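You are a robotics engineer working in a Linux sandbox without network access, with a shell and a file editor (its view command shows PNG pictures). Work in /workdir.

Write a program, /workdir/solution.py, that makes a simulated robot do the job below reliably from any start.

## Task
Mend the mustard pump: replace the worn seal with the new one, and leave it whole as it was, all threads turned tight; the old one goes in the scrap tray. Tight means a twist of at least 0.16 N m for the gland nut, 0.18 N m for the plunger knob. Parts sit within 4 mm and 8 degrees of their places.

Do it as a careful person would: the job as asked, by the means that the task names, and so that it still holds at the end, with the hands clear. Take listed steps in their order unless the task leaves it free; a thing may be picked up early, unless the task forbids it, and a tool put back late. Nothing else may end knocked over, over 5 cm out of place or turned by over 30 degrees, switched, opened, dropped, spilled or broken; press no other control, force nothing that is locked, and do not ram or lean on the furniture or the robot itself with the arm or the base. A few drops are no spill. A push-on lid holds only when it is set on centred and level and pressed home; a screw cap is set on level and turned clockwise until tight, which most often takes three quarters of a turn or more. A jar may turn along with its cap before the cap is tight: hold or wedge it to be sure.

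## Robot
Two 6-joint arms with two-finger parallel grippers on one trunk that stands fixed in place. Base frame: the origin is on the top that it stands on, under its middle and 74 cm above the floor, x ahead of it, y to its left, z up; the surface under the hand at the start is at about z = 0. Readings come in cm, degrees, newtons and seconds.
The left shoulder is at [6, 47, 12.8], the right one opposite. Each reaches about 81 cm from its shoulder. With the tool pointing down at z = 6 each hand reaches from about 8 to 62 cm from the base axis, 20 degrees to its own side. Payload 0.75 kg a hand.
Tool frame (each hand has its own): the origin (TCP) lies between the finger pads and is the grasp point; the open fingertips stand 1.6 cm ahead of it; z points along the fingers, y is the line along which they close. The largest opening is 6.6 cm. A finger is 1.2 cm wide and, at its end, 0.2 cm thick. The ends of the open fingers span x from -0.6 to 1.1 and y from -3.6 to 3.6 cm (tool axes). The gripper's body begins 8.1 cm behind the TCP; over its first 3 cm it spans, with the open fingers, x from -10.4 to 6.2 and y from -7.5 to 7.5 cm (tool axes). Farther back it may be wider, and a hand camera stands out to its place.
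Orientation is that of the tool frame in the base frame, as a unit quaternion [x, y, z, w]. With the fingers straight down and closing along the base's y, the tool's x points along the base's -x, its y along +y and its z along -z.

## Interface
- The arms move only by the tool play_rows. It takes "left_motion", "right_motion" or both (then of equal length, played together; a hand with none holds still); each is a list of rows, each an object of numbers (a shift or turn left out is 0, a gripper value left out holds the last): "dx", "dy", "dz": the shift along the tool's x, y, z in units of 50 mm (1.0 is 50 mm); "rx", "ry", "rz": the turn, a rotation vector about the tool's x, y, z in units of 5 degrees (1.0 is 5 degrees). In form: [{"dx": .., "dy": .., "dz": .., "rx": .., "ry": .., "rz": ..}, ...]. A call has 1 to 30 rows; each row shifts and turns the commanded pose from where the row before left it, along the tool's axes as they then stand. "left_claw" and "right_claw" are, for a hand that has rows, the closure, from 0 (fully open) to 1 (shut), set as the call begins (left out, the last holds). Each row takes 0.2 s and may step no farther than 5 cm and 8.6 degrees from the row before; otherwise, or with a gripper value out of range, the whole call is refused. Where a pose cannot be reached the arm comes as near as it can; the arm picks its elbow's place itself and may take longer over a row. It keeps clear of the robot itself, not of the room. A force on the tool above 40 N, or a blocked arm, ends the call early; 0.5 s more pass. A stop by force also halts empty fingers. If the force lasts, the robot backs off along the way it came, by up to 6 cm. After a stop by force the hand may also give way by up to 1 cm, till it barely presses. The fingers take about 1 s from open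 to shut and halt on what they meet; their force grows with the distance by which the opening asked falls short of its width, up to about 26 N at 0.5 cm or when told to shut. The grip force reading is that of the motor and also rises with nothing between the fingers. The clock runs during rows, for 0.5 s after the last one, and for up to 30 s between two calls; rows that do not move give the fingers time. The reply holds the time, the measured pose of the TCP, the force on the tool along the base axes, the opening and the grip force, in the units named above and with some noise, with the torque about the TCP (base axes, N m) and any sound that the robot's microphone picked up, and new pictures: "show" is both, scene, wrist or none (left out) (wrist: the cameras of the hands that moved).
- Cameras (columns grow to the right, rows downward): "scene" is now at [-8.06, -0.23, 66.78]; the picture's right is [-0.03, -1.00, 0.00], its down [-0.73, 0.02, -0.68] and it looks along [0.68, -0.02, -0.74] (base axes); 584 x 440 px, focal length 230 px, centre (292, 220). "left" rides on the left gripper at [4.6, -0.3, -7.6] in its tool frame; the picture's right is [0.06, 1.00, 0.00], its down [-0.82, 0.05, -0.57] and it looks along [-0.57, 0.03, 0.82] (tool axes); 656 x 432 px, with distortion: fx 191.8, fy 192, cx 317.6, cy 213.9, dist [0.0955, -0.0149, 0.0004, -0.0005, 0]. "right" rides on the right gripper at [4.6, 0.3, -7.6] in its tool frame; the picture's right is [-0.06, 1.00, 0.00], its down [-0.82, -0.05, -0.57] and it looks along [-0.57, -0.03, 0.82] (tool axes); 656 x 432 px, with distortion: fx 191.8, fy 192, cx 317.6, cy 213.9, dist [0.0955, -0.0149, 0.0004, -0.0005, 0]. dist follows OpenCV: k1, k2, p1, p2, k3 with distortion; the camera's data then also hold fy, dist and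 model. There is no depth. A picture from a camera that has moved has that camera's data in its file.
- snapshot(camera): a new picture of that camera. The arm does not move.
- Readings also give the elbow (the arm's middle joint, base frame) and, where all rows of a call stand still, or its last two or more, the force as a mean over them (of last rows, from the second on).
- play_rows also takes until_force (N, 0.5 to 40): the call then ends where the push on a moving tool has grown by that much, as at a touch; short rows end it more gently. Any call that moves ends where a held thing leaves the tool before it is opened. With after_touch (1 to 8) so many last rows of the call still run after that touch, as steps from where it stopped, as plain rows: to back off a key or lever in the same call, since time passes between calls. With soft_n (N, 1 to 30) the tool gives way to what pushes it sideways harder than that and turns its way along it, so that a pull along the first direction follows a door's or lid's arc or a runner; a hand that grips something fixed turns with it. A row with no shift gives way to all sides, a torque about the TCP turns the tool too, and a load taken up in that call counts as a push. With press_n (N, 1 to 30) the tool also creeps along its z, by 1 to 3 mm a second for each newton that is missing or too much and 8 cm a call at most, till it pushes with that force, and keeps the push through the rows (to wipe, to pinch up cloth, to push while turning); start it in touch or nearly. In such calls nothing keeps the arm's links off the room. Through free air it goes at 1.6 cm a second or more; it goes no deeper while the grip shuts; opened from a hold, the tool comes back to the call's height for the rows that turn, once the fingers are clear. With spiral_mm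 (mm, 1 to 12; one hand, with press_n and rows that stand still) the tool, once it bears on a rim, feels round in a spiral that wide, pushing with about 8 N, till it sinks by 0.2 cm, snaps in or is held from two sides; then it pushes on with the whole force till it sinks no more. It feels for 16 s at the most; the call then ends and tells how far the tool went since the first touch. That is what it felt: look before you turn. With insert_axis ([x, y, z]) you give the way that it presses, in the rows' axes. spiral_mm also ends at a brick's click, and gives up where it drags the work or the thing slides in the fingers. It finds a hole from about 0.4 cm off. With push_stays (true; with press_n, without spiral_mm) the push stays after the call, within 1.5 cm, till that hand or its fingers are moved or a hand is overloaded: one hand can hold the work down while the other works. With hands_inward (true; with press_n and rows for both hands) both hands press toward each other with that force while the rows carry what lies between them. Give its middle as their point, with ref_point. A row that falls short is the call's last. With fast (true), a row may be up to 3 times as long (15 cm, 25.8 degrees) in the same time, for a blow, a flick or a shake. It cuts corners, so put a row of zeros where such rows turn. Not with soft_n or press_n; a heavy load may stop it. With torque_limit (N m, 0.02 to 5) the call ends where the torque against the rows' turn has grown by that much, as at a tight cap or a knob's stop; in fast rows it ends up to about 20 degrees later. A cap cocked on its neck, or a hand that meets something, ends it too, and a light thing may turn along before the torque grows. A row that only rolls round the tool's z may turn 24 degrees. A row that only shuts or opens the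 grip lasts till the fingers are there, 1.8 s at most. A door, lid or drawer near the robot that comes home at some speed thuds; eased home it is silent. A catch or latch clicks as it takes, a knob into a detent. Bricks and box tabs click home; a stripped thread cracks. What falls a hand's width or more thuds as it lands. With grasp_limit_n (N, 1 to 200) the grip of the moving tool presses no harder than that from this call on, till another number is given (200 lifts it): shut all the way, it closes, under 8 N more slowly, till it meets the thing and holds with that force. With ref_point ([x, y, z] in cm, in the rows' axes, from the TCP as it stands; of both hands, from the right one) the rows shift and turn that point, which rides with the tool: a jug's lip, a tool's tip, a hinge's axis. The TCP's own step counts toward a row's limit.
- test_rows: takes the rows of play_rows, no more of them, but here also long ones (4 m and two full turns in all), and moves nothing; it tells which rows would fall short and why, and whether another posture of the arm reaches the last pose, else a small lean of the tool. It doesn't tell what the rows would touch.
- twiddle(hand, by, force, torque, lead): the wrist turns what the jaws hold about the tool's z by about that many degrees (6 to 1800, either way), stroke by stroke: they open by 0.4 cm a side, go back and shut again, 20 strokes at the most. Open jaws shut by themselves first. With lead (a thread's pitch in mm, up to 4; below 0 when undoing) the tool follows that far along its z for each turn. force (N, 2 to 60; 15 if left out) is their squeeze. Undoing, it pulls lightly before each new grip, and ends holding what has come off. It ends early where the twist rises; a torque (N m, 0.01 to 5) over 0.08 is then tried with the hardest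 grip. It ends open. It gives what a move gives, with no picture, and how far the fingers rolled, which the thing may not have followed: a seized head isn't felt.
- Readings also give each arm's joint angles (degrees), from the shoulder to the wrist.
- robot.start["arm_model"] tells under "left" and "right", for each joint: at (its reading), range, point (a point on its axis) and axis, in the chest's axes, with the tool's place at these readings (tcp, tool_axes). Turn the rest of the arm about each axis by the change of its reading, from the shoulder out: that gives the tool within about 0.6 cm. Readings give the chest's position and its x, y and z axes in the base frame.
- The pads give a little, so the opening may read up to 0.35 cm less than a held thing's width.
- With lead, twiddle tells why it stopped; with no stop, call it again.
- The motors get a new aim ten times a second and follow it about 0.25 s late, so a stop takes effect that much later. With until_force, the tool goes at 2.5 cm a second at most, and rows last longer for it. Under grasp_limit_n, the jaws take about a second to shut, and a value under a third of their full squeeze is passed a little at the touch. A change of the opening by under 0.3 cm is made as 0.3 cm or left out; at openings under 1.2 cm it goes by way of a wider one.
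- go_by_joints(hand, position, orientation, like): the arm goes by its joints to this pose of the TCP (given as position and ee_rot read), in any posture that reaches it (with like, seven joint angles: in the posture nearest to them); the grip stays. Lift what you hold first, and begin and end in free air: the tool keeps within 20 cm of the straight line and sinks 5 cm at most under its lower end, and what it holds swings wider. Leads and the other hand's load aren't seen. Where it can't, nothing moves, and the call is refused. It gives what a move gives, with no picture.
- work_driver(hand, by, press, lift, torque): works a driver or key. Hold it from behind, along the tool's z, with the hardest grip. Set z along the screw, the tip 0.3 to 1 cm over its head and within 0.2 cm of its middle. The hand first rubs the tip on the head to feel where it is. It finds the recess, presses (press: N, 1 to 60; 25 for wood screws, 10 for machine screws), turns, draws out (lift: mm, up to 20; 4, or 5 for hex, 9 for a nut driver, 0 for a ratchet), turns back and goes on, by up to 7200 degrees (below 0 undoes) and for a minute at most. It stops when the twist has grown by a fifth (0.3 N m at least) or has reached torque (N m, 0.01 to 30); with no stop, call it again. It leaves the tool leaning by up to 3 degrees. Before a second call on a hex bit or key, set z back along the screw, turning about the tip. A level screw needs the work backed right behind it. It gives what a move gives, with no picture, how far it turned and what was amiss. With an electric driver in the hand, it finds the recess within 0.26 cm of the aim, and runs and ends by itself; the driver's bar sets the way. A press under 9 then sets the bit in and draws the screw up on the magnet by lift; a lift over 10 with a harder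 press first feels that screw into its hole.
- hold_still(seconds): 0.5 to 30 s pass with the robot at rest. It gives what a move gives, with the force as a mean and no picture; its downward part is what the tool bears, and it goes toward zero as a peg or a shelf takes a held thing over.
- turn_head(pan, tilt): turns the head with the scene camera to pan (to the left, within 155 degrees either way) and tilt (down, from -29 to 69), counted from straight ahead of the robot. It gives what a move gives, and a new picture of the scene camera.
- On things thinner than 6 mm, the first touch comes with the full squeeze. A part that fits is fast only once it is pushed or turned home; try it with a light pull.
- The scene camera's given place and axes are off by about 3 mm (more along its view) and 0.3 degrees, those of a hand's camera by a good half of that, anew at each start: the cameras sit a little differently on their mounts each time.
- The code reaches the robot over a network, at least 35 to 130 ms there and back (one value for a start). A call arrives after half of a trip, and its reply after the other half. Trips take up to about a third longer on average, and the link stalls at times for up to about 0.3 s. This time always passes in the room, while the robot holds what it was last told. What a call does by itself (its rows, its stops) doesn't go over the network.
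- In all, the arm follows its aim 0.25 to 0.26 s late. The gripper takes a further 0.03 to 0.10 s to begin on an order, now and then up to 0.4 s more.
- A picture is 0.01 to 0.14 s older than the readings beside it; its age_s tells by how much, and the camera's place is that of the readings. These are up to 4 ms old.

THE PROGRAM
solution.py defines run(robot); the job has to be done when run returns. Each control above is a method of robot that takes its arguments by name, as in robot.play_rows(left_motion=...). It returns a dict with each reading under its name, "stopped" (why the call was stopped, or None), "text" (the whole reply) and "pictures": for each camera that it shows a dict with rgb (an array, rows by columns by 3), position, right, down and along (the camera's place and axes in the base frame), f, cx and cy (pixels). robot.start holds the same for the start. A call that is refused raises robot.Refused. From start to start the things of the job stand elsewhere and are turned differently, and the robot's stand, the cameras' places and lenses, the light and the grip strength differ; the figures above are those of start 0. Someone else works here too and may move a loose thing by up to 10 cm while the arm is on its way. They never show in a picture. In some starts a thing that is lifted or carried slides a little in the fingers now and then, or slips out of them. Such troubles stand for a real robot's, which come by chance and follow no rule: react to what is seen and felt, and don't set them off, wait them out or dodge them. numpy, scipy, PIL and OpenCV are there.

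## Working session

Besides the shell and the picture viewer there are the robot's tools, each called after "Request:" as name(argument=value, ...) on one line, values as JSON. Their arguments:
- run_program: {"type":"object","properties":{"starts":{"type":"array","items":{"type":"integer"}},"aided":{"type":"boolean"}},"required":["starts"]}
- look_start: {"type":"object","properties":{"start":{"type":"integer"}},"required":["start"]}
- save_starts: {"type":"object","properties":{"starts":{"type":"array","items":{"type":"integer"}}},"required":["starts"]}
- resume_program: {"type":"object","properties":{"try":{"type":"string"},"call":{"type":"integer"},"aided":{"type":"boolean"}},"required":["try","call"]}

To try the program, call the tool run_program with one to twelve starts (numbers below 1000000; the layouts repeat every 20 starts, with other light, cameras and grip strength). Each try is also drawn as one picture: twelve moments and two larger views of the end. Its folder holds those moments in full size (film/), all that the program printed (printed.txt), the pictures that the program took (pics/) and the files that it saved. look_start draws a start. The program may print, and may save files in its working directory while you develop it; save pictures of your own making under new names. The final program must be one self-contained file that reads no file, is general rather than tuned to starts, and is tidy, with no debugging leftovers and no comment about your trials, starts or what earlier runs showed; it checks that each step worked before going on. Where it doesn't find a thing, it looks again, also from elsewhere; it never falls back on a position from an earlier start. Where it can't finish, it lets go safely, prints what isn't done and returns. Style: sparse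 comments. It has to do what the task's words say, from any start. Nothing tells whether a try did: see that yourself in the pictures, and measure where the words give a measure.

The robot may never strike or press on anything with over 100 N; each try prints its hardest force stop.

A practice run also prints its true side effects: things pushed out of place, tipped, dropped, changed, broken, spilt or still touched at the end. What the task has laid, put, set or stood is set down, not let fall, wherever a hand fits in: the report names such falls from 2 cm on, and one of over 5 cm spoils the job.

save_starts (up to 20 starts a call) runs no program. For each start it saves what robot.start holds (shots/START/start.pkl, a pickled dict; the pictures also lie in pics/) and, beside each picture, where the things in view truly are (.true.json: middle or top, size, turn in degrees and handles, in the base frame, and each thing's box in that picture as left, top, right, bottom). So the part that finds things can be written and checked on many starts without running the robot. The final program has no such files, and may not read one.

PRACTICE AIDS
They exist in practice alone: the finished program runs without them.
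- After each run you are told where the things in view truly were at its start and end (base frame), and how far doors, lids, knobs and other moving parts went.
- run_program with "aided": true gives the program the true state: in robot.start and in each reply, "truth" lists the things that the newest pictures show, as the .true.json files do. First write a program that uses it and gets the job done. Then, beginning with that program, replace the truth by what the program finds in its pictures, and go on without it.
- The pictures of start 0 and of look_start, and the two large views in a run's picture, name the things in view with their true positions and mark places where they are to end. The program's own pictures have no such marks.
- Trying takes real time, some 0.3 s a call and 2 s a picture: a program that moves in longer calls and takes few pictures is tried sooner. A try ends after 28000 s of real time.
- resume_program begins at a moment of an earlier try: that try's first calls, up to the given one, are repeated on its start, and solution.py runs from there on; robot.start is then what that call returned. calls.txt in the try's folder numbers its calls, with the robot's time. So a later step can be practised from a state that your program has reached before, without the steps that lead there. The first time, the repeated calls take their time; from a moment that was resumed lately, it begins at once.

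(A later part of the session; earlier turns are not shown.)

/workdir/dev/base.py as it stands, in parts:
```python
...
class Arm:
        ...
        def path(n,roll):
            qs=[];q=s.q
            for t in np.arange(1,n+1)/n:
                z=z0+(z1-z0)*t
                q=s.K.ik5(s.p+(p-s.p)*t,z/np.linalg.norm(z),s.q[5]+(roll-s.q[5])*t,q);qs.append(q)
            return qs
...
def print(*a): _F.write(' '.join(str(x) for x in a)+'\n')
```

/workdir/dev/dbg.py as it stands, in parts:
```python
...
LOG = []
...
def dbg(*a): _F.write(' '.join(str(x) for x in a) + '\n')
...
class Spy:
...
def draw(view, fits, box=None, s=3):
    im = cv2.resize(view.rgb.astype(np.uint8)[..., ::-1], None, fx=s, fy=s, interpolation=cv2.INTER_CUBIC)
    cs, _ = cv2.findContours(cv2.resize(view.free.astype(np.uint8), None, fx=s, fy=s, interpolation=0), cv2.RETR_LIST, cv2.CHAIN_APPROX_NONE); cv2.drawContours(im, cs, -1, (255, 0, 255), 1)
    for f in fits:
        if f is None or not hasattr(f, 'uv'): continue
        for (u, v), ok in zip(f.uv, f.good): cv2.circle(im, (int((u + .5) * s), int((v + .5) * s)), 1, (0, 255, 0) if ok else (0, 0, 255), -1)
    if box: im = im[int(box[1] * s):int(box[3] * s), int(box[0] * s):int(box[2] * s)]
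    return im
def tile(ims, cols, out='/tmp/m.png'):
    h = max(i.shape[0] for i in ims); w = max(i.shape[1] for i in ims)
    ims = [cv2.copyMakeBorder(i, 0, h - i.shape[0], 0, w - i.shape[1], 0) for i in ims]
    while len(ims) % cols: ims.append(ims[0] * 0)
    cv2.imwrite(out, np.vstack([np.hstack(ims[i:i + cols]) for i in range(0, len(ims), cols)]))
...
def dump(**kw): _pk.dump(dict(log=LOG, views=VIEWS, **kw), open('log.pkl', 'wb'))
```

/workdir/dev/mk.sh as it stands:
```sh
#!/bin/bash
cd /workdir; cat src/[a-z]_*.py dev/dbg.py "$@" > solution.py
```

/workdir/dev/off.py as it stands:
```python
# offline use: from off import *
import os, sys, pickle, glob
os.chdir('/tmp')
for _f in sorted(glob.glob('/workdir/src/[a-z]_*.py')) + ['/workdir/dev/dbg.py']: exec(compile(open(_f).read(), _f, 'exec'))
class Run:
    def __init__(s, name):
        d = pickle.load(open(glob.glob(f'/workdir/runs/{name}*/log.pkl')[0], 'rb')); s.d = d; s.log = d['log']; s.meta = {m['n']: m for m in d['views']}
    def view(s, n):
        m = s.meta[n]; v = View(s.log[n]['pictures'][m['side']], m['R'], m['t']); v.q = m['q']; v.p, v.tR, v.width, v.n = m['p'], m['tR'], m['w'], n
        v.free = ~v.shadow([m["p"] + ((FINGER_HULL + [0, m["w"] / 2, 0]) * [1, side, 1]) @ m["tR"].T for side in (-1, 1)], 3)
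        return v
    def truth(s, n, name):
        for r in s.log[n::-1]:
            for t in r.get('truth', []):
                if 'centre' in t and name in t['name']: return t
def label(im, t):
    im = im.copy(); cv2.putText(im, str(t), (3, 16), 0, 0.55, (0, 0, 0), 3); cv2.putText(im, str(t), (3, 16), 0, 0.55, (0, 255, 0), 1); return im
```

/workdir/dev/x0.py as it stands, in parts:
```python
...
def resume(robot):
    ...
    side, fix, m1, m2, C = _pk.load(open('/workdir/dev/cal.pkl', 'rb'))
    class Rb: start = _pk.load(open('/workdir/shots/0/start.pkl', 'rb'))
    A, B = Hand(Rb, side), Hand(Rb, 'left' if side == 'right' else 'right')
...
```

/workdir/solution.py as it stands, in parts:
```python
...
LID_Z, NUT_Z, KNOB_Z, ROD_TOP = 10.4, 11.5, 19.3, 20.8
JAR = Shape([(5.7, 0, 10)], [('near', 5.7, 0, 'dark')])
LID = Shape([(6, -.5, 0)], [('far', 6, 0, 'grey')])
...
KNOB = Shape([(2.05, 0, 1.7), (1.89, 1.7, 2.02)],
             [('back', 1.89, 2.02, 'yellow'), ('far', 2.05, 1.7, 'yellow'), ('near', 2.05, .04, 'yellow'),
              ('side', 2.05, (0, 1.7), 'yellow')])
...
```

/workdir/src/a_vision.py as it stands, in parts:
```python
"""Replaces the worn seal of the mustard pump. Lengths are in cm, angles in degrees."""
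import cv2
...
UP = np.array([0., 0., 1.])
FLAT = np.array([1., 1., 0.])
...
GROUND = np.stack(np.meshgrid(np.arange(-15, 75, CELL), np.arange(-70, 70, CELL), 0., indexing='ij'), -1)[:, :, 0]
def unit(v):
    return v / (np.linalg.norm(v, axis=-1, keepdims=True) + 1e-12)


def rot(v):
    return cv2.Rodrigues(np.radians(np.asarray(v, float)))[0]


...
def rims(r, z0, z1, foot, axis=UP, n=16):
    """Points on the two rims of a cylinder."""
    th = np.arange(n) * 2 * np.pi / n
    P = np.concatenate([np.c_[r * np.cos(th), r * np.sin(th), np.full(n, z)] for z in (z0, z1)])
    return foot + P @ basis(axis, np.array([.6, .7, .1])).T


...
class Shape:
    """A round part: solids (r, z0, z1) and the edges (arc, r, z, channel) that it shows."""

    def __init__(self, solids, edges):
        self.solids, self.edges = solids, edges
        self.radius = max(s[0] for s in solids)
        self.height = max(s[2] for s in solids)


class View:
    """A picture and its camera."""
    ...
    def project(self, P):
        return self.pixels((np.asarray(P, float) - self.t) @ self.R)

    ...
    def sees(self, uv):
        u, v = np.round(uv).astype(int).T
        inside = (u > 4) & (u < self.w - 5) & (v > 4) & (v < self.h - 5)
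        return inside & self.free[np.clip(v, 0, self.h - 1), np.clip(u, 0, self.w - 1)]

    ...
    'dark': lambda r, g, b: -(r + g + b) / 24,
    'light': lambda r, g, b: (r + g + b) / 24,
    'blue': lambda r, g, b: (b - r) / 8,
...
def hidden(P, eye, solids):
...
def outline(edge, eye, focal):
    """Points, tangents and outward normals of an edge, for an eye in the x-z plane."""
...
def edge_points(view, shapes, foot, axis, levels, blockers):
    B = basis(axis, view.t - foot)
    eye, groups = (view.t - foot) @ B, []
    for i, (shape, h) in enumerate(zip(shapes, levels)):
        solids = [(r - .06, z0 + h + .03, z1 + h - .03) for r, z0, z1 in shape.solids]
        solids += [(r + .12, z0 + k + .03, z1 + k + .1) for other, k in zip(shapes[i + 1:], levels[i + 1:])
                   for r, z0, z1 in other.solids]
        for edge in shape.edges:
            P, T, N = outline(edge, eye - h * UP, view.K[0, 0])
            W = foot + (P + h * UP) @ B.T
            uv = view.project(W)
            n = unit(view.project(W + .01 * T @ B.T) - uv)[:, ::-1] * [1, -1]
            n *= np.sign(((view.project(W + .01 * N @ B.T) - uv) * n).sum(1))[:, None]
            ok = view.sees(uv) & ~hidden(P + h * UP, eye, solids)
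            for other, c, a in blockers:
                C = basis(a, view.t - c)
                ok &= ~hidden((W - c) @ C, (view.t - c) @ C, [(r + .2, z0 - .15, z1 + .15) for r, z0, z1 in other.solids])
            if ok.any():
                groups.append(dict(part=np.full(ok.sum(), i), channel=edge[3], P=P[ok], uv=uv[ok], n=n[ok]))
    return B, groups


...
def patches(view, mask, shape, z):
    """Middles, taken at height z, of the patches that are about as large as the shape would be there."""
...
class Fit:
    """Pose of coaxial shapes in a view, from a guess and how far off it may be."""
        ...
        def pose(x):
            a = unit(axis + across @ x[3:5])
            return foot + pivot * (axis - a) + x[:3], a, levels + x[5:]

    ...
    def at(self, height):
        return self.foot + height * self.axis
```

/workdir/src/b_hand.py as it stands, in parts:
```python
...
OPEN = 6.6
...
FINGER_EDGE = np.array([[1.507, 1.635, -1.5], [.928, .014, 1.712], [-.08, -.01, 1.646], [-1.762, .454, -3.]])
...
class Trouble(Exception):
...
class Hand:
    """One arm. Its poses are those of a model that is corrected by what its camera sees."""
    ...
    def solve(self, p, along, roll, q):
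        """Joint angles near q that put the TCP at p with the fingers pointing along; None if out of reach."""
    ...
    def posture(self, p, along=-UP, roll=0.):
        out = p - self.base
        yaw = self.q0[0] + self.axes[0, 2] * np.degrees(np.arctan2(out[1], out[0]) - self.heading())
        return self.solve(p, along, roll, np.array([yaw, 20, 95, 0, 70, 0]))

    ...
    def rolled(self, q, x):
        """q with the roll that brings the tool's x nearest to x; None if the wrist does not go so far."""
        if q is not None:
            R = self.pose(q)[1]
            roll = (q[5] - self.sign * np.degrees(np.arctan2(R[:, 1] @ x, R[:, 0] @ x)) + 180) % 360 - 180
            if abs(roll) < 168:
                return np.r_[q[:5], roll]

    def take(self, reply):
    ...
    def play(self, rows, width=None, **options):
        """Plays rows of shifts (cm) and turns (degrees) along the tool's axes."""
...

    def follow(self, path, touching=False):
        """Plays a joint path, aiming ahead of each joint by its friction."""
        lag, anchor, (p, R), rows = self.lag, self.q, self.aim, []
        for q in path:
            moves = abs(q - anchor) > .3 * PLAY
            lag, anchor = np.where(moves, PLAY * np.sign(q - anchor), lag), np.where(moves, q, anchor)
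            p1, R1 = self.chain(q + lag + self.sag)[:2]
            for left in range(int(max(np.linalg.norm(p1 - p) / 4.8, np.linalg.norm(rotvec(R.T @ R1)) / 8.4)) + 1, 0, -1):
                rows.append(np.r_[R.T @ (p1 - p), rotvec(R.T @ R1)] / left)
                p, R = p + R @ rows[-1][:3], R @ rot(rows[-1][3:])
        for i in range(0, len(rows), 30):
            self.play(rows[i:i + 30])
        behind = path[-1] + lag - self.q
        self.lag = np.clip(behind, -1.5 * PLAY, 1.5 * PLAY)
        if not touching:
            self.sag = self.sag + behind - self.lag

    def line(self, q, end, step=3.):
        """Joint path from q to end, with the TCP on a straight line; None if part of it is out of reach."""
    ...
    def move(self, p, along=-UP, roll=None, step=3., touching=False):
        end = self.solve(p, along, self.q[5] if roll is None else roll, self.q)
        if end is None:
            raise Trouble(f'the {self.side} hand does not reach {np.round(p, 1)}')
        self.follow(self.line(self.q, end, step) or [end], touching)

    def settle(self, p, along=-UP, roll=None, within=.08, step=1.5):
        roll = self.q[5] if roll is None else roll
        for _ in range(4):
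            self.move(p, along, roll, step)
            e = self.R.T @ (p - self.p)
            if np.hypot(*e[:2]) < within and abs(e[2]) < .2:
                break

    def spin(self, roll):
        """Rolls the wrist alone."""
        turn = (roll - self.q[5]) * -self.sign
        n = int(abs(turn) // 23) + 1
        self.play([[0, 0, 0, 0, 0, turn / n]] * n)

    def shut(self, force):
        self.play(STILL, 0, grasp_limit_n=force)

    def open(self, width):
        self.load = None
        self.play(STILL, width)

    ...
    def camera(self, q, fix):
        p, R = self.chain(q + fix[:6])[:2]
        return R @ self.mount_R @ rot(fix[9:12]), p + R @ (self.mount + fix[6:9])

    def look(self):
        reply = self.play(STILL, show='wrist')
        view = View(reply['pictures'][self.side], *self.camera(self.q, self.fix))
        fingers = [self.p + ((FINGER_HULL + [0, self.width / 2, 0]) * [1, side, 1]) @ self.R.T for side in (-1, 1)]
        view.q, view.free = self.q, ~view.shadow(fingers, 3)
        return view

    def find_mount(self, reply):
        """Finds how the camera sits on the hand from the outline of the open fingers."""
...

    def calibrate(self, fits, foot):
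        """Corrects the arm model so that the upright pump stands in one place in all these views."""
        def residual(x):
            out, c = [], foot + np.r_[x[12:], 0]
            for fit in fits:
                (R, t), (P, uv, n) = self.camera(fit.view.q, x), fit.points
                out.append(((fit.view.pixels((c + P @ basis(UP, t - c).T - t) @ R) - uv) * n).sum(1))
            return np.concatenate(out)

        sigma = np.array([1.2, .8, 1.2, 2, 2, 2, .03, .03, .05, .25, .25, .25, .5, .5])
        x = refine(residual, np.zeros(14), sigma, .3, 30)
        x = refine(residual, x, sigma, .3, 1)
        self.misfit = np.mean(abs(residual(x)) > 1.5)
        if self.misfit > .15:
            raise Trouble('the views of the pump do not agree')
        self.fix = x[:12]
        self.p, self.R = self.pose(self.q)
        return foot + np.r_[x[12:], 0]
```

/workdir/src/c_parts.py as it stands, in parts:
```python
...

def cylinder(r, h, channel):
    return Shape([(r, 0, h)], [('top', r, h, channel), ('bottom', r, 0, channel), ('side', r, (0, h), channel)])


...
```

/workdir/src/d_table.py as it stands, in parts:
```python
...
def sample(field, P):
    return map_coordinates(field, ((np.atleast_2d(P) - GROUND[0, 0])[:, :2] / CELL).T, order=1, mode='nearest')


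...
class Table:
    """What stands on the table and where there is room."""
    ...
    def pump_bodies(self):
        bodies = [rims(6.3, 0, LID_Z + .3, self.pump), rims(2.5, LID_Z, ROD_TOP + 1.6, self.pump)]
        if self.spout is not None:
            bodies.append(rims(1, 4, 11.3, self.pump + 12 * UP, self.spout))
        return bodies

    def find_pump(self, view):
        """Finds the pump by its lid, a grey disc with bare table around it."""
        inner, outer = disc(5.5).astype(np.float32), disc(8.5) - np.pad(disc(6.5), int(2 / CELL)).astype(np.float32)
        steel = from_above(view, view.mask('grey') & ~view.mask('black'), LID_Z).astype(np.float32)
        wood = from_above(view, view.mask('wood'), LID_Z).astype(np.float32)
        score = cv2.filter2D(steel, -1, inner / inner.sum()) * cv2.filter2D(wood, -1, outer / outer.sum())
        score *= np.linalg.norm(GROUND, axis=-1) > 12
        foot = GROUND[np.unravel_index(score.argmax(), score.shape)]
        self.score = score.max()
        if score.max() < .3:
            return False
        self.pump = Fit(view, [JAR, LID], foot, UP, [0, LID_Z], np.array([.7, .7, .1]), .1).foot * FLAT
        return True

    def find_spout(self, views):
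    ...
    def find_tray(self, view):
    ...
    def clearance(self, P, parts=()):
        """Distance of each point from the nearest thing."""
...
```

```bash
cd /workdir && python3 - <<'E'
s=open('src/d_table.py').read()
s=s.replace("        score *= np.linalg.norm(GROUND, axis=-1) > 12\n","        score *= (GROUND[..., 0] > 8) & (abs(GROUND[..., 1]) < 40)\n").replace("        self.score = score.max()\n","")
open('src/d_table.py','w').write(s)

s=open('src/a_vision.py').read()
s=s.replace('''            ok = view.sees(uv) & ~hidden(P + h * UP, eye, solids)
''','''            if edge[1] > 0:
                ok = view.sees(uv) & ~hidden(P + h * UP, eye, solids)
            else:
                ray = eye - h * UP - P
                other_end = P + ray * (shape.height - 2 * edge[2]) / ray[:, 2:]
                ok = view.sees(uv) & (np.linalg.norm(other_end[:, :2], axis=1) < -.95 * edge[1])
''')
s=s.replace('''"""A round part: solids (r, z0, z1) and the edges (arc, r, z, channel) that it shows."""''','''"""A round part: solids (r, z0, z1) and the edges (arc, r, z, channel) that it shows; r < 0 is a hole."""''')
open('src/a_vision.py','w').write(s)

s=open('src/c_parts.py').read()
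a=s.index('def cylinder')
s=s[:a]+'''def cylinder(r, h, channel, hole=0.):
    edges = [('top', r, h, channel), ('bottom', r, 0, channel), ('side', r, (0, h), channel)]
    return Shape([(r, 0, h)], edges + [('all', -hole, z, channel) for z in (0, h) if hole])


class Part:
    """A part of the pump. Its foot belongs at the height seat; with a thread, it comes loose at the height free."""

    def __init__(self, name, shape, colour, seat, force, pitch=0., free=0., mounted=None):
        self.name, self.shape, self.colour, self.mounted = name, shape, colour, mounted or shape
        self.seat, self.force, self.pitch, self.free = seat, force, pitch, free or seat
        self.radius, self.height, self.width = shape.radius, shape.height, 2 * shape.radius - .07
        self.hold = 2.6 if self.height > 3 else 1.9  # height of the TCP above its foot
        self.level = seat  # None while it is off the pump
        self.centre, self.axis = None, UP  # where it was last seen off the pump
        self.held = None  # its centre and axis in the tool frame

    def points(self, centre, axis, margin=0.):
        return rims(self.radius + margin, -self.height / 2 - margin, self.height / 2 + margin, centre, axis)

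    def rise(self, axis):
        """Height of its centre above what it rests on."""
        return self.height / 2 * abs(axis[2]) + self.radius * np.hypot(axis[0], axis[1])

    def fit(self, view, centre, axis, **options):
        fit = Fit(view, [self.shape], centre - axis * self.height / 2, axis, **options)
        return fit.at(self.height / 2), fit.axis, fit.share[0] * min(1, fit.count[0] / 15)

    def overlap(self, view, mask, centre, axis):
        """How well its outline in this pose matches a patch of the picture."""
        shadow = view.shadow([self.points(centre, axis)]) & view.free
        return (shadow & mask).sum() / ((shadow | mask).sum() + 1)


'''
open('src/c_parts.py','w').write(s)
E
cat > /tmp/c.py <<'E'
import sys,json; sys.path.insert(0,'/workdir/dev')
from off import *
R=Run('020'); ims=[]
for n in sorted(R.meta):
    v=R.view(n)
    for name,ch,r,h in (('worn','ochre',1.35,1.),('bush','light',1.25,1.2),('new seal','blue',1.35,1.)):
        t=R.truth(n,name)
        if not t: continue
        c=np.array(t['centre'])
        if np.linalg.norm(c-v.t)>19 or np.linalg.norm(c[:2]-[23.8,-8.4])<2 and c[2]<19 or not v.sees(v.project(c[None]))[0]: continue
        out=[]
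        for hole in (0,.55,.6,.65):
            f=Fit(v,[cylinder(r,h,ch,hole)],c-UP*h/2,UP,shift=.4,tilt=8,search=12); out.append('%s %.2f'%(np.degrees(f.axis[:2]).round(0),f.share[0]))
            if hole==.6: u,w=v.project(f.at(h/2)); ims.append(label(draw(v,[f],(max(u-40,0),max(w-40,0),u+40,w+40),3),n)); d=f.at(h/2)-c
        print(n,name,c[2],d,*out,sep=' | ')
tile(ims,7)
E
python3 /tmp/c.py
```

```text
59 | bush | 22.8 | [0.26 0.47 0.42] | [-1. -1.] 0.52 | [-5. -4.] 0.24 | [-3. -3.] 0.17 | [-2. -1.] 0.22
62 | bush | 1.6 | [0.23 0.04 0.22] | [-1.  0.] 0.96 | [ 2. -8.] 0.79 | [ 1. -6.] 0.74 | [-1. -4.] 0.74
68 | bush | 0.6 | [ 0.15  0.34 -0.06] | [ 1. -1.] 0.89 | [ 2. -7.] 0.85 | [-3. -8.] 0.77 | [  2. -18.] 0.80
85 | worn | 22.9 | [ 0.05  0.13 -0.17] | [-0. -0.] 1.00 | [ -8. -13.] 0.80 | [ -6. -10.] 0.79 | [-4. -7.] 0.89
88 | worn | 1.8 | [0.05 0.27 0.02] | [ 2. -2.] 0.94 | [  7. -10.] 0.78 | [ 4. -9.] 0.77 | [ 3. -6.] 0.87
95 | worn | 0.5 | [0.12 0.28 0.24] | [ 7. -7.] 0.93 | [ 11. -13.] 0.92 | [12. -9.] 0.90 | [ 6. -6.] 0.80
105 | bush | 0.6 | [0.17 0.17 0.15] | [-0. -2.] 0.95 | [ 1. -8.] 0.87 | [ 0. -6.] 0.91 | [-0. -2.] 0.93
108 | bush | 0.6 | [0.17 0.16 0.16] | [1. 2.] 0.98 | [ 2. -8.] 0.83 | [ 2. -5.] 0.90 | [ 1. -2.] 0.95
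115 | worn | 0.5 | [0.15 0.26 0.3 ] | [ 6. -4.] 0.81 | [ 4. -9.] 0.86 | [ 3. -4.] 0.88 | [ 6. -2.] 0.88
115 | bush | 6.8 | [0.12 0.19 0.08] | [1. 0.] 0.81 | [ 3. -5.] 0.57 | [ 2. -2.] 0.61 | [ 1. -0.] 0.63
118 | bush | 22.5 | [-0.02 -0.06  0.29] | [-3.  0.] 0.77 | [-8. -9.] 0.71 | [-7. -6.] 0.66 | [-6. -3.] 0.69
123 | bush | 21.7 | [0.02 0.03 0.07] | [ 1. -2.] 0.46 | [-5. -5.] 0.41 | [-3. -5.] 0.44 | [-3. -3.] 0.40
125 | bush | 20.6 | [ 0.08  0.11 -0.3 ] | [-0. -1.] 0.50 | [-4. -7.] 0.51 | [-1. -4.] 0.41 | [-3. -3.] 0.46
127 | bush | 19.9 | [ 0.05  0.07 -0.13] | [-1. -2.] 0.43 | [-5. -8.] 0.46 | [-4. -6.] 0.49 | [-2. -4.] 0.46
```

View /tmp/m.png

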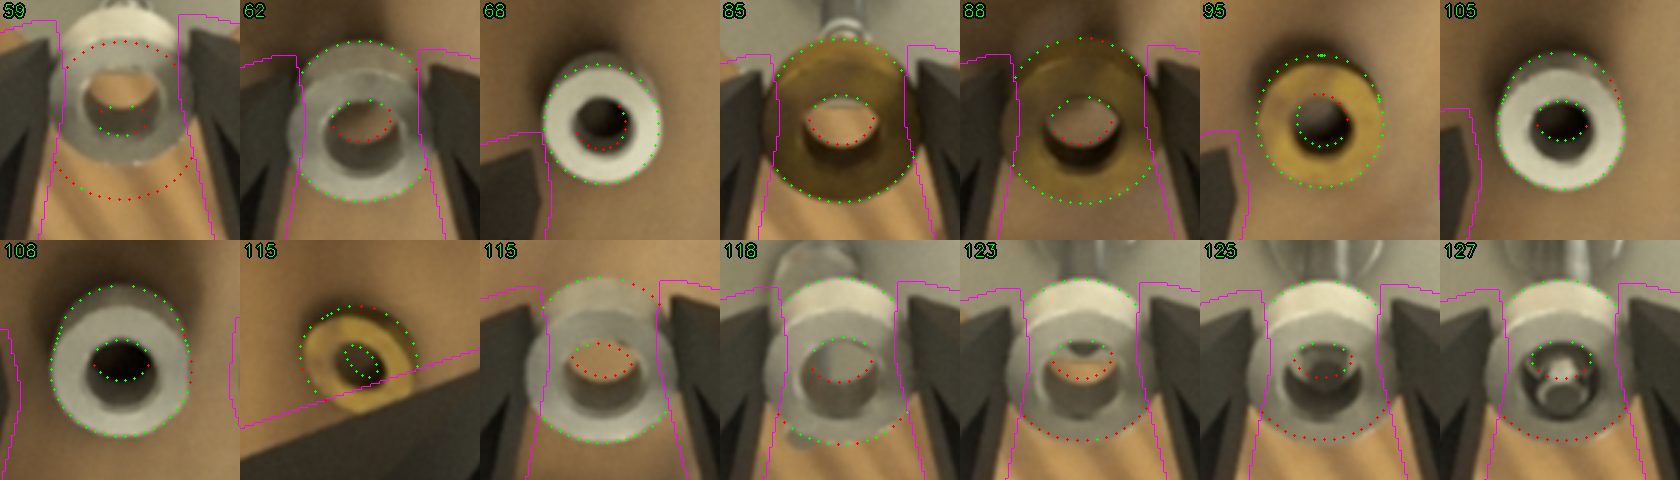

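```bash
cd /workdir && sed -i "s/    'light': lambda r, g, b: (r + g + b) \/ 24,/    'white': lambda r, g, b: (b - .4 * r) \/ 7,/" src/a_vision.py && cat > src/e_job.py <<'E'
ABOVE_ROD = ROD_TOP + 2.8
STROKE = 320
PAD = np.array([.3, 0, 1.3])  # middle of the flat of the finger pads


def heading(degrees):
    return rot(degrees * UP)[:, 0]


def frame(jaws, lean):
    """Tool axes for fingers that close along jaws and lean about that line."""
    return rot(jaws * lean) @ np.stack([np.cross(UP, jaws), jaws, -UP], 1)


class Job:
    def __init__(self, robot):
        self.robot, self.table = robot, Table()
        self.hands = [Hand(robot, 'left'), Hand(robot, 'right')]
        self.knob = Part('plunger knob', cylinder(2.05, 2., 'yellow'), 'yellow', 19.3, 20, .125, 20.05, KNOB)
        self.spring = Part('spring', cylinder(1.08, 4., 'grey'), 'grey', 15.3, 12)
        self.nut = Part('gland nut', cylinder(2.14, 3.8, 'dark'), 'black', 11.5, 20, .2, 12.7, NUT_TOP)
        self.bush = Part('bush', cylinder(1.25, 1.2, 'white'), 'white', 13.7, 12)
        self.worn = Part('worn seal', cylinder(1.35, 1., 'ochre'), 'ochre', 12.7, 12)
        self.seal = Part('new seal', cylinder(1.35, 1., 'blue'), 'blue', 12.7, 12)
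        self.seal.level = None
        self.parts = [self.worn, self.seal, self.bush, self.nut, self.spring, self.knob]
        self.worker, self.active = None, None

    # Getting about

    def other(self, hand):
        return self.hands[hand is self.hands[0]]

    def gap(self, hand, q, points, ignore=None):
        p, R = hand.pose(q)
        P = p + points @ R.T
        return self.table.clearance(P, [part for part in self.parts if part not in (ignore, hand.load)]).min(), P[:, 2].min()

    def travel(self, hand, end):
        """Goes to a posture by the way that keeps clearest of everything."""
        if end is None:
            raise Trouble(f'the {hand.side} hand does not reach there')
        if self.active is not hand:
            self.go_home()
            self.active = hand
        points, (p1, R1) = hand.outline(hand.width), hand.pose(end)

        def over(p, along, roll, z):
            for back in (0, 4, 8, 12):
                q = hand.posture(p * FLAT + z * UP + back * unit(hand.base - p * FLAT), along if z < 15 else -UP, roll)
                if q is not None:
                    return q

        ways = [[]]
        for z in (9, 16, 24):
            first = [over(hand.p, hand.R[:, 2], hand.q[5], z)] if z > hand.p[2] + 1 else []
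            last = [over(p1, R1[:, 2], end[5], z)] if z > p1[2] + 1 else []
            ways += [first + last] + [first, last] * bool(first and last)
        ways += [[over(p1, R1[:, 2], end[5], hand.p[2])], [over(hand.p, hand.R[:, 2], hand.q[5], p1[2])]]
        best = np.inf, None
        for way in ways:
            path = [hand.q]
            for q in way + [end]:
                leg = q is not None and hand.line(path[-1], q)
                if not leg:
                    break
                path += leg
            else:
                cost = len(path) + sum(4 * max(0, 3 - min(self.gap(hand, q, points))) ** 2 for q in path[1:])
                if cost < best[0]:
                    best = cost, path[1:]
                if cost == len(path) and not way:
                    break
        if best[1] is None:
            raise Trouble(f'no way for the {hand.side} hand')
        hand.follow(best[1])

    def home(self, hand):
        return hand.posture(hand.base + [20, 0, 33])

    def go_home(self):
        hand = self.active
        if hand:
            self.travel(hand, self.home(hand))
            self.active = None

    def over_pump(self, hand, roll, z=ABOVE_ROD, aside=0.):
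        q = hand.posture(self.table.pump + z * UP, roll=roll)
        if q is not None and aside:
            q = hand.posture(self.table.pump + z * UP - aside * hand.pose(q)[1][:, 0], roll=roll)
        self.travel(hand, q)

    def facing(self, hand, p, target):
        """Posture at p from which the hand's camera looks toward the target."""
        for off in (0, 15, -15):
            q = hand.rolled(hand.posture(p), rot(off * UP) @ (p - target))
            if q is not None:
                return q

    # Looking

    def survey(self):
        self.go_home()
        for tilt in (58, 48, 68):
            view = View(self.robot.turn_head(pan=0, tilt=tilt)['pictures']['scene'])
            if self.table.find_pump(view) and self.table.find_tray(view):
                self.table.map(view)
                return view
        raise Trouble('the pump and the tray are not to be seen')

    def calibrate(self, hand):
        table, fits = self.table, []

        def shot(nut):
            fit = Fit(hand.look(), [JAR, LID, nut, KNOB], table.pump, UP, [0, LID_Z, self.nut.seat, self.knob.seat], 1, 5,
                      search=25)
            if fit.share[3] < .4:
                raise Trouble('the pump is not where it was')
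            fits.append(fit)

        for x, y, z in ((-6, 22, 26), (-6, 21, 12)) + ((-12, 14, 20),) * (hand is not self.worker):
            p = table.pump + [x, y * hand.sign, z]
            self.travel(hand, self.facing(hand, p, table.pump))
            shot(self.nut.shape)
        if hand is self.worker:
            for roll in (-120, 0, 120):
                self.over_pump(hand, roll, 25)
                shot(NUT_TOP)
        foot = hand.calibrate(fits, table.pump)
        if hand is self.worker:
            table.pump = foot
            for fit in fits:
                fit.view.R, fit.view.t = hand.camera(fit.view.q, hand.fix)
            table.find_spout([fit.view for fit in fits])

    def prepare(self):
        for hand in self.hands:
            hand.find_mount(self.robot.start)
            hand.follow(hand.line(hand.q, self.home(hand), 4))
        view = self.survey()
        self.worker = min(self.hands, key=lambda hand: np.linalg.norm(hand.base - self.table.pump))
        self.spot_part(view, self.seal)
        self.calibrate(self.other(self.worker))
        self.calibrate(self.worker)

    def see_pump(self, view, part=None):
        """Finds the pump's axis anew, and the height of a threaded part on it."""
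        hand, table = self.worker, self.table
        shown = [p for p in (self.nut, self.knob) if p.level is not None]
        blockers = [(p.shape, table.pump + p.level * UP, UP) for p in (self.spring,) if p.level is not None]
        if hand.load:
            centre, axis = hand.p + hand.R @ hand.load.held[0], hand.R @ hand.load.held[1]
            blockers.append((hand.load.shape, centre - axis * hand.load.height / 2, axis))
        fit = Fit(view, [LID] + [p.mounted for p in shown], table.pump, UP, [LID_Z] + [p.level for p in shown],
                  np.array([.5, .5, .08]), .25, [0] + [.3 * (p is part) for p in shown], 10, blockers)
        if fit.share[0] < .4:
            raise Trouble('the pump is not where it was')
        table.pump = fit.at(fit.levels[-1] + 2) * FLAT
        if part in shown:
            if fit.share[-1] < .35:
                raise Trouble(f'the {part.name} is not seen on the pump')
            part.level = fit.levels[-1] + fit.foot[2]
        return fit

    def see_load(self, hand, view):
        """Finds how the part sits in the fingers; False if it is not seen clearly."""
        part = hand.load
        centre, axis, share = part.fit(view, hand.p + hand.R @ part.held[0], hand.R @ part.held[1], shift=.25, tilt=3, search=14)
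        if share > .45:
            part.held = hand.R.T @ (centre - hand.p), hand.R.T @ axis
        return share > .45

    def spot_part(self, view, part, within=200.):
        """Places on the table where a picture shows something like the part, the nearest to its last place first."""
        table = self.table
        known = [p.points(p.centre, p.axis, .7) for p in self.parts if p is not part and p.level is None and p.centre is not None]
        mask = view.mask(part.colour) & ~view.shadow(table.pump_bodies() + known, 1)
        places = [p for p in patches(view, mask, part.shape, part.height / 2) if sample(table.tall, p) > -1]
        if part.centre is not None:
            places.sort(key=lambda p: np.linalg.norm(p - part.centre))
            places = [p for p in places if np.linalg.norm(p - part.centre) < within]
        if places:
            part.centre = places[0]
        return places

    def examine(self, view, part):
        """Finds the pose of a loose part in a close picture."""
        for p in [part.centre] + self.spot_part(view, part, 14)[:2]:
            p = p * FLAT + (self.table.floor(p) + part.height / 2) * UP
            centre, axis, share = part.fit(view, p, UP, shift=np.array([.6, .6, .25]), tilt=.5, search=14)
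            if share > .5:
                part.centre, part.axis = centre, UP
                return True
        return False

    # Picking up and setting down

    def grasp(self, hand, part):
        """The best posture for taking a loose part, and its cost."""
        floor, best = part.centre[2] - part.rise(part.axis), (np.inf, None)
        points = hand.outline(part.width + 1.6)
        for turn in range(0, 360, 20):
            R = frame(heading(turn), 0)
            p = part.centre * FLAT + (floor + part.hold) * UP - R[:, 0] * PAD[0] * (not part.pitch)
            q = hand.rolled(hand.posture(p), R[:, 0])
            if q is not None and hand.solve(p - 5 * R[:, 2], R[:, 2], q[5], q) is not None:
                cost = max(0, 3 - self.gap(hand, q, points, part)[0]) ** 2 + abs(q[5] - hand.q[5]) / 200
                if cost < best[0]:
                    best = cost, q
        return best

    def close_on(self, hand, part, centre, axis):
        hand.shut(part.force)
        if abs(hand.width - part.width) > .3:
            width = hand.width
            hand.open(min(part.width + 1.6, OPEN))
            raise Trouble(f'the fingers closed to {width} cm, which is not the {part.name}')
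        hand.load, part.held = part, (hand.R.T @ (centre - hand.p) * [1, 0, 1], hand.R.T @ axis)

    def pick(self, hand, part):
        for _ in range(4):
            q, before = self.grasp(hand, part)[1], part.centre
            if q is None:
                return False
            p, R = hand.pose(q)
            hover = p - R[:, 2] * (part.height + 3)
            self.travel(hand, hand.solve(hover, R[:, 2], q[5], q))
            if abs(hand.width - part.width - 1.6) > .3:
                hand.open(part.width + 1.6)
            if not self.examine(hand.look(), part):
                part.centre = None
                return False
            if np.linalg.norm(part.centre - before) < 1.5:
                break
        else:
            return False
        p = p + part.centre - before
        hand.move(p - R[:, 2] * (part.height + .3), R[:, 2], q[5])
        hand.settle(p, R[:, 2], q[5], within=.12, step=1)
        self.close_on(hand, part, part.centre, part.axis)
        part.centre = None
        hand.move(hand.p + 4 * UP, R[:, 2], step=1.5)
        return True

    def free_spot(self, hand, part, users):
        """The best posture for standing the held part where all these hands can take it."""
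        table = self.table
        P = GROUND[::3, ::3].reshape(-1, 3)
        from_pump = np.linalg.norm(P - table.pump, axis=1)
        cost = 4 * np.maximum(0, 5 - sample(table.bare, P)) ** 2 + .3 * np.maximum(0, 13 - sample(table.tall, P)) ** 2
        cost += np.maximum(0, 16 - from_pump) ** 2 * .4 + .15 * from_pump
        for user in users:
            out = np.linalg.norm(P - user.base, axis=1)
            cost += np.maximum(0, abs(out - 38) - 12) ** 2 * .15 + 100 * (out > 57)
        for p in self.parts:
            if p is not part and p.level is None and p.centre is not None:
                cost += 2 * np.maximum(0, 9 - np.linalg.norm(P - p.centre * FLAT, axis=1)) ** 2
        choices = [(cost[i] + more, P[i], q) for i in np.argsort(cost)[:30:2] for more, q in [self.stance(hand, part, P[i])]]
        return min(choices, key=lambda c: c[0])[1:]

    def stance(self, hand, part, spot):
        """The best posture for standing the held part on a spot, and its cost."""
        points, best = hand.outline(part.width + 1.6), (np.inf, None)
        for turn in range(0, 360, 30):
            R = frame(heading(turn), 0)
            q = hand.rolled(hand.posture(self.touch_down(part, spot, R)), R[:, 0])
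            if q is not None:
                cost = 3 * max(0, 3.5 - self.gap(hand, q, points)[0]) ** 2 + abs(q[5]) / 150
                if cost < best[0]:
                    best = cost, q
        return best

    def touch_down(self, part, spot, R):
        """Place of the TCP at which the held part, or else a fingertip, meets the spot."""
        centre, axis = R @ part.held[0], R @ part.held[1]
        tips = (FINGER_EDGE[1:3] @ R.T)[:, 2].min()
        return spot - centre * FLAT - min(centre[2] - part.rise(axis), tips) * UP

    def set_down(self, hand, spot, q):
        part = hand.load
        if q is None:
            raise Trouble(f'no place for the {part.name}')
        p, R = hand.pose(q)
        along = R[:, 2]
        self.travel(hand, hand.solve(p + 4 * UP, along, q[5], q))
        self.see_load(hand, hand.look())
        p = self.touch_down(part, spot, R)
        hand.settle(p + .7 * UP, along, q[5], within=.4)
        hand.move(p - .4 * UP, along, q[5], step=.4, touching=True)
        hand.move(hand.p, along, touching=True)
        part.centre, part.axis = hand.p + hand.R @ part.held[0], hand.R @ part.held[1]
        hand.open(part.width + 1.6)
        hand.move(hand.p - along * (part.height + 3), along, step=1.5)
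        if not self.examine(hand.look(), part):
            raise Trouble(f'the {part.name} is not where it was set down')

    def search(self, part):
        if not self.spot_part(self.survey(), part):
            raise Trouble(f'the {part.name} is not to be found')

    def fetch(self, hand, part):
        """Ends with the part upright in this hand."""
        for _ in range(6):
            if part.centre is None:
                self.search(part)
            taker = min(self.hands, key=lambda h: self.grasp(h, part)[0] + 8 * (h is not hand))
            if self.pick(taker, part):
                if taker is hand:
                    return
                self.set_down(taker, *self.free_spot(taker, part, self.hands))
        raise Trouble(f'could not take up the {part.name}')

    # At the pump

    def take_hold(self, part, roll, force=None):
        hand = self.worker
        if np.linalg.norm((hand.p - self.table.pump) * FLAT) > 1:
            self.over_pump(hand, roll, max(ABOVE_ROD, part.level + part.height + 2.5 * (part is self.knob)))
        if hand.width < part.width + 1 or hand.width > part.width + 2:
            hand.open(part.width + 1.5)
        if abs(hand.q[5] - roll) > 5:
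            hand.spin(roll)
        clear = part.level + part.height + 2.2
        if hand.p[2] > clear + 2:
            hand.move(self.table.pump + clear * UP, roll=roll)
        self.see_pump(hand.look(), part)
        hand.settle(self.table.pump + (part.level + part.hold) * UP, roll=roll)
        self.close_on(hand, part, self.table.pump + (part.level + part.height / 2) * UP, UP)

    def stroke(self, part, way, **options):
        """Turns the held part along its thread, clockwise for way = 1."""
        turn = way * STROKE / 14
        return self.worker.play([[0, 0, part.pitch * turn / 360, 0, 0, turn]] * 14, **options)

    def unscrew(self, part):
        hand, pump = self.worker, self.table.pump
        due = (part.free - part.level) / part.pitch * 360
        for n in range(1, 13):
            self.take_hold(part, -STROKE / 2 * hand.sign)
            self.stroke(part, -1)
            part.level = min(part.level + part.pitch * STROKE / 360, part.free)
            if n * STROKE > due + 40 and part.level > part.free - .3:
                p = hand.p
                hand.move(p + 1.3 * UP, step=.4, touching=True)
                if hand.p[2] > p[2] + .7:
                    return
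                hand.move(p, touching=True)
            hand.open(part.width + 1.4)
        raise Trouble(f'the {part.name} does not come loose')

    def take_off(self, part):
        hand = self.worker
        if part.pitch:
            self.unscrew(part)
        else:
            self.take_hold(part, 0.)
        part.level = None
        top = self.table.pump + (ROD_TOP + part.hold + .9) * UP
        hand.move(top, step=.8)
        if hand.p[2] < top[2] - .3:
            hand.settle(top, within=.3)

    def remove(self, part):
        hand = self.worker
        if part.level is not None:
            self.take_off(part)
        else:
            self.fetch(hand, part)
        if part is not self.worn:
            self.set_down(hand, *self.free_spot(hand, part, [hand]))

    def scrap(self, part):
        table = self.table
        hand = min(self.hands, key=lambda h: np.linalg.norm(h.base - table.tray))
        if self.worker.load and hand is not self.worker:
            self.set_down(self.worker, *self.free_spot(self.worker, part, self.hands))
        if not hand.load:
            self.fetch(hand, part)
        spot = table.tray + .4 * UP
        self.set_down(hand, spot, self.stance(hand, part, spot)[1])

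    def put_on(self, part):
        """Lowers the held part over the rod as far as it goes without turning."""
        hand, table = self.worker, self.table
        roll = STROKE / 2 * hand.sign if part.pitch else 0.
        self.over_pump(hand, roll, ROD_TOP + part.hold + 1.2, aside=4.5)
        view = hand.look()
        self.see_load(hand, view)
        self.see_pump(view)
        foot = part.held[0] - part.held[1] * part.height / 2

        def at(level):
            return table.pump + level * UP - hand.R @ foot

        hand.move(at(ROD_TOP + 1.1), roll=roll)
        hand.settle(at(ROD_TOP + .5), roll=roll, within=.05)
        levels = np.linspace(ROD_TOP + .5, part.free - .3, int((ROD_TOP - part.free) / 1.5) + 2)[1:]
        for level in levels:
            for wiggle in (.12, .25, .4, None):
                hand.move(at(level), roll=roll, step=.5, touching=True)
                if hand.p[2] < at(max(level + .5, part.free + .3))[2]:
                    break
                if wiggle is None:
                    raise Trouble(f'the {part.name} does not go over the rod')
                down = at(level) * FLAT + (hand.p[2] - .7) * UP
                hand.follow([hand.solve(down + wiggle * heading(turn), -UP, roll, hand.q) for turn in range(0, 400, 30)], True)
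        part.level = part.free
        hand.move(hand.p, touching=True)

    def install(self, part):
        hand = self.worker
        if part.level is None:
            self.fetch(hand, part)
            self.put_on(part)
            hand.open(part.width + 1.4)
        if part.pitch:
            self.screw_on(part)
        hand.move(self.table.pump + (ABOVE_ROD + 1) * UP, step=1.5)

    def screw_on(self, part):
        hand = self.worker
        for n in range(10):
            self.take_hold(part, STROKE / 2 * hand.sign)
            hand.move(hand.p - .3 * UP, touching=True)
            reply = self.stroke(part, 1, torque_limit=.15)
            hand.open(part.width + 1.4)
            if reply['stopped']:
                break


E
cat > dev/trace.py <<'E'
def _short(a):
    if isinstance(a, Part): return a.name
    if isinstance(a, Hand): return a.side
    if isinstance(a, View): return 'view%s' % getattr(a, 'n', '')
    if isinstance(a, Fit): return 'Fit(%s tilt %s lv %s share %s)' % (a.foot, np.degrees(a.axis[:2]), a.levels, a.share)
    if isinstance(a, (tuple, list)): return '(' + ', '.join(_short(x) for x in a) + ')'
    if isinstance(a, dict): return 'reply'
    if isinstance(a, float): return '%.2f' % a
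    return str(a)
_depth = [0]
JOB = []
def _tr(name):
    t = truth(name.split()[0] if name != 'plunger knob' else 'knob') if name != 'spring' else truth('spring')
    return '' if not t else ' T%s/%s/%s' % (t['centre'], t['tilt'], t['yaw'])
def trace(cls, name, enter=False, hand=True):
    f = getattr(cls, name)
    def g(s, *a, **k):
        if enter: dbg(' ' * _depth[0] + '> %s %s' % (name, _short(a)))
        _depth[0] += 1
        try: r = f(s, *a, **k)
        except Trouble as e:
            _depth[0] -= 1; dbg(' ' * _depth[0] + '!! %s: %s' % (name, e)); raise
        _depth[0] -= 1
        if not enter:
            H = s if isinstance(s, Hand) else (s.active or s.hands[0]) if isinstance(s, Job) else None
            parts = [x for x in a if isinstance(x, Part)] or ([H.load] if H and H.load else [])
            ex = ''
            for p in parts:
                ex += ' [%s]' % ('held %s %s' % (p.held[0], np.degrees(p.held[1][:2]).round(0)) if H and H.load is p else 'lv %.2f' % p.level if p.level is not None else 'at %s %s' % (p.centre, p.axis)) + _tr(p.name)
            if H and hand: ex += ' p %s r %.0f w %s Fz %s Tz %s' % (H.p, H.q[5], H.width, H.reply[H.side + '_force'][2], H.reply[H.side + '_torque'][2])
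            dbg(' ' * _depth[0] + '%d t%.0f %s%s -> %s%s' % (len(LOG) - 1, LOG[-1]['time_s'], name, _short([x for x in a if not isinstance(x, (Part, Hand))]), _short(r) if r is not None else '', ex))
        return r
    setattr(cls, name, g)
for _n in ('survey', 'calibrate', 'pick', 'set_down', 'search', 'fetch', 'take_off', 'remove', 'scrap', 'put_on', 'install', 'screw_on'): trace(Job, _n, True)
for _n in ('see_pump', 'see_load', 'examine', 'free_spot'): trace(Job, _n, hand=False)
for _n in ('stroke', 'close_on'): trace(Job, _n)
trace(Hand, 'open')
_cal = Hand.calibrate
def _cal2(s, fits, foot):
    try: r = _cal(s, fits, foot); return r
    finally: dbg('  cal', s.side, s.fix, 'misfit %.3f' % s.misfit, [f.share for f in fits])
Hand.calibrate = _cal2
_move = Hand.move
def _move2(s, p, *a, **k):
    _move(s, p, *a, **k)
    if k.get('touching'): dbg(' ' * _depth[0] + '%d touch to %s err %s Fz %s' % (len(LOG) - 1, p, s.p - p, s.reply[s.side + '_force'][2]))
Hand.move = _move2
def state(job):
    out = dict(table=job.table, worker=job.worker and job.worker.side, active=job.active and job.active.side, n=len(LOG) - 1,
               parts=[{k: v for k, v in p.__dict__.items() if k not in ('shape', 'mounted')} for p in job.parts],
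               hands=[{k: (v.name if k == 'load' and v else v) for k, v in h.__dict__.items() if k not in ('robot', 'reply')} for h in job.hands])
    out['table'] = {k: v for k, v in job.table.__dict__.items()}
    return out
def checkpoint(job, name): _pk.dump(state(job), open('cp_%s.pkl' % name.replace(' ', '_'), 'wb')); dbg('== checkpoint', name, 'call', len(LOG) - 1)
def restore(robot, path):
    d = _pk.load(open(path, 'rb'))
    class Rb: start = _pk.load(open('/workdir/shots/0/start.pkl', 'rb'))
    job = Job(Rb); job.robot = robot; job.table.__dict__.update(d['table'])
    for p, s in zip(job.parts, d['parts']): p.__dict__.update(s)
    for h, s in zip(job.hands, d['hands']):
        h.__dict__.update(s); h.robot = robot; h.take(robot.start)
        h.load = next((p for p in job.parts if p.name == s['load']), None)
    job.worker, job.active = (next((h for h in job.hands if h.side == d[k]), None) for k in ('worker', 'active'))
    return job
E
cat > dev/y1.py <<'E'
def run(robot):
    robot = Spy(robot); job = Job(robot)
    try:
        job.prepare(); dbg('pump', job.table.pump, job.table.spout, 'seal', job.seal.centre)
        steps = [(job.remove, p) for p in (job.knob, job.spring, job.nut, job.bush, job.worn)] + [(job.scrap, job.worn)]
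        steps += [(job.install, p) for p in (job.seal, job.bush, job.nut, job.spring, job.knob)]
        for step, p in steps:
            checkpoint(job, '%d' % steps.index((step, p)))
            step(p)
        job.go_home()
    except Trouble as e: print(e)
    finally: dump()
E
dev/mk.sh dev/trace.py dev/y1.py && cat > /tmp/c.py <<'E'
import sys,json,time; sys.path.insert(0,'/workdir/dev')
from off import *
R=Run('021_start22')
class Rb: start=R.log[0]
job=Job(Rb); v=View(R.log[-1]['pictures']['scene']); T=job.table; T.find_pump(v); T.find_tray(v); T.map(v); T.spout=np.array([-1.,0,0])
for h in job.hands: h.take(R.log[-1]); print(job.home(h),h.q)
print(job.spot_part(v,job.seal))
for h in job.hands:
    t=time.time(); print(job.grasp(h,job.seal),time.time()-t)
    h.load=job.knob; job.knob.held=(np.array([0,0,.9]),-UP)
    t=time.time(); print(job.free_spot(h,job.knob,[h]),time.time()-t)
    t=time.time(); print(job.free_spot(h,job.knob,job.hands),time.time()-t)
    h.follow=lambda p: print(np.array([h.pose(q)[0] for q in p])[::3].tolist().__len__(), len(p)); job.active=h
    t=time.time(); job.travel(h,job.free_spot(h,job.knob,job.hands)[1]); print(time.time()-t)
    h.load=None
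E
python3 /tmp/c.py
```

```text
[  0.01 -26.48  95.69  -0.   110.83   0.  ] [ -1.41 -27.34  96.55   1.09 110.96  -1.2 ]
[ -0.   -26.46  95.67   0.   110.84   0.  ] [ -2.21 -27.16  95.92   1.38 111.17  -1.81]
[array([ 34.12, -11.94,   0.5 ])]
(inf, None) 0.22779226303100586
(array([40.5, 14. ,  0. ]), array([43.73, 31.76, 84.58, -0.  , 63.7 , 73.68])) 0.6034431457519531
(array([16.5, -8.5,  0. ]), array([ 79.29,  50.62,  49.69,  -0.  ,  79.73, -40.76])) 0.5994105339050293
8 24
1.053281307220459
(np.float64(0.9452092804332048), array([ 50.93,  26.79,  93.28,   0.  ,  59.98, 120.89])) 0.08162617683410645
(array([ 16.5, -14.5,   0. ]), array([ 72.09,  10.37, 119.85,   0.  ,  49.83,  12.05])) 0.6184654235839844
(array([16.5, -8.5,  0. ]), array([  74.74,   19.09,  106.23,    0.  ,   54.74, -165.3 ])) 0.5859298706054688
13 38
1.1836376190185547
```

```bash
cd /workdir && sed -i 's/        roll = STROKE \/ 2 \* hand.sign if part.pitch else 0.$/        roll = STROKE \/ 2 * hand.sign/' src/e_job.py && dev/mk.sh dev/trace.py dev/y1.py
```

```text
(no output)
```

Request:
run_program(starts=[22], aided=true)

```text
start 22: the program ran to its end; ended at 17 s after 7 calls; force stops 0; side effects: none; picture: runs/022_start22/film.png
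truly, at the start (base frame, cm): new seal middle [34.2, -11.4, 0.5], turned 93.0 degrees; return spring middle [29.5, 2.0, 17.3], turned -90.0 degrees; gland nut middle [29.5, 2.0, 13.4], turned -90.0 degrees; plunger knob middle [29.5, 2.0, 20.4], turned -90.0 degrees; scrap tray top [26.5, 30.0, 0.4], turned -90.0 degrees; mustard pump middle [27.3, 2.0, 10.4], turned -90.0 degrees; peg board middle [26.5, -22.0, 0.8], turned -90.0 degrees; scrap tray middle [26.5, 30.0, 1.3], turned -90.0 degrees
truly, at the end (base frame, cm): new seal middle [34.2, -11.4, 0.5], turned 93.0 degrees; return spring middle [29.5, 2.0, 17.3], turned -90.0 degrees; gland nut middle [29.5, 2.0, 13.4], turned -90.0 degrees; plunger knob middle [29.5, 2.0, 20.4], turned -90.0 degrees; scrap tray top [26.5, 30.0, 0.4], turned -90.0 degrees; peg board middle [26.5, -22.0, 0.8], turned -90.0 degrees; mustard pump middle [27.3, 2.0, 10.4], turned -90.0 degrees; scrap tray middle [26.5, 30.0, 1.3], turned -90.0 degrees; leaflet middle [63.1, -29.5, 13.3], turned -85.0 degrees
the pump is not where it was
```

```bash
cd /workdir && cat runs/022_start22/dbg.txt; cat > /tmp/c.py <<'E'
import sys,json,time; sys.path.insert(0,'/workdir/dev')
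from off import *
R=Run('022'); ims=[]
for n in sorted(R.meta):
    v=R.view(n); f=Fit(v,[JAR,LID,cylinder(2.14,3.8,'dark'),KNOB],np.array([29.4,1.7,0]),UP,[0,LID_Z,11.5,19.3],1,5,search=25); print(f.share,f.foot); ims.append(draw(v,[f],None,1.5 and 1))
tile(ims,2)
E
python3 /tmp/c.py
```

```text
> survey ()
> calibrate (right)
!! calibrate: the pump is not where it was
[1.   0.75 0.91 1.  ] [28.16  3.6   0.63]
[1.   0.84 1.   0.  ] [28.91  2.87  0.9 ]
```

View /tmp/m.png

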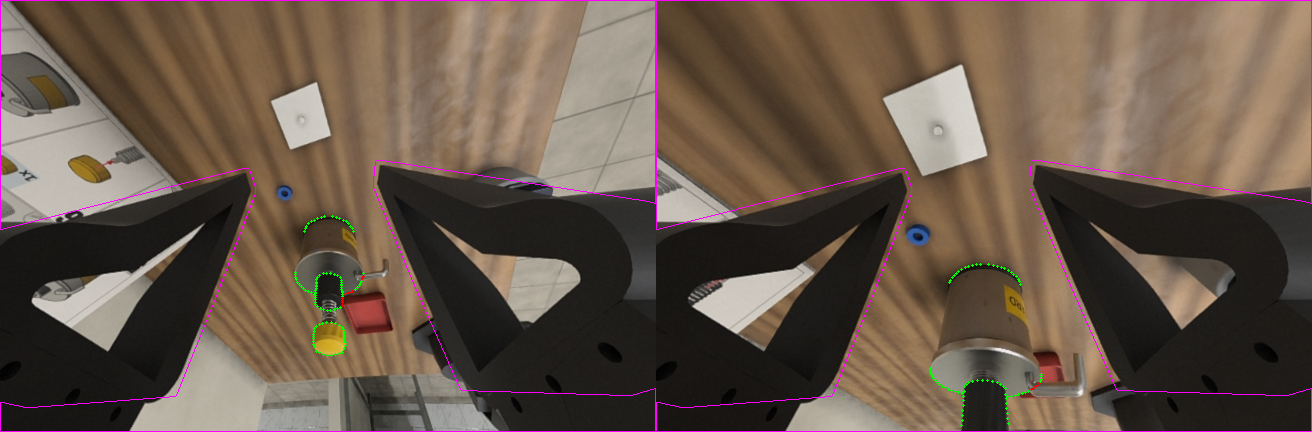

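```bash
cd /workdir && sed -i 's/            if fit.share\[3\] < .4:/            if np.sort(fit.share)[-2] < .5:/' src/e_job.py && dev/mk.sh dev/trace.py dev/y1.py
```

```text
(no output)
```

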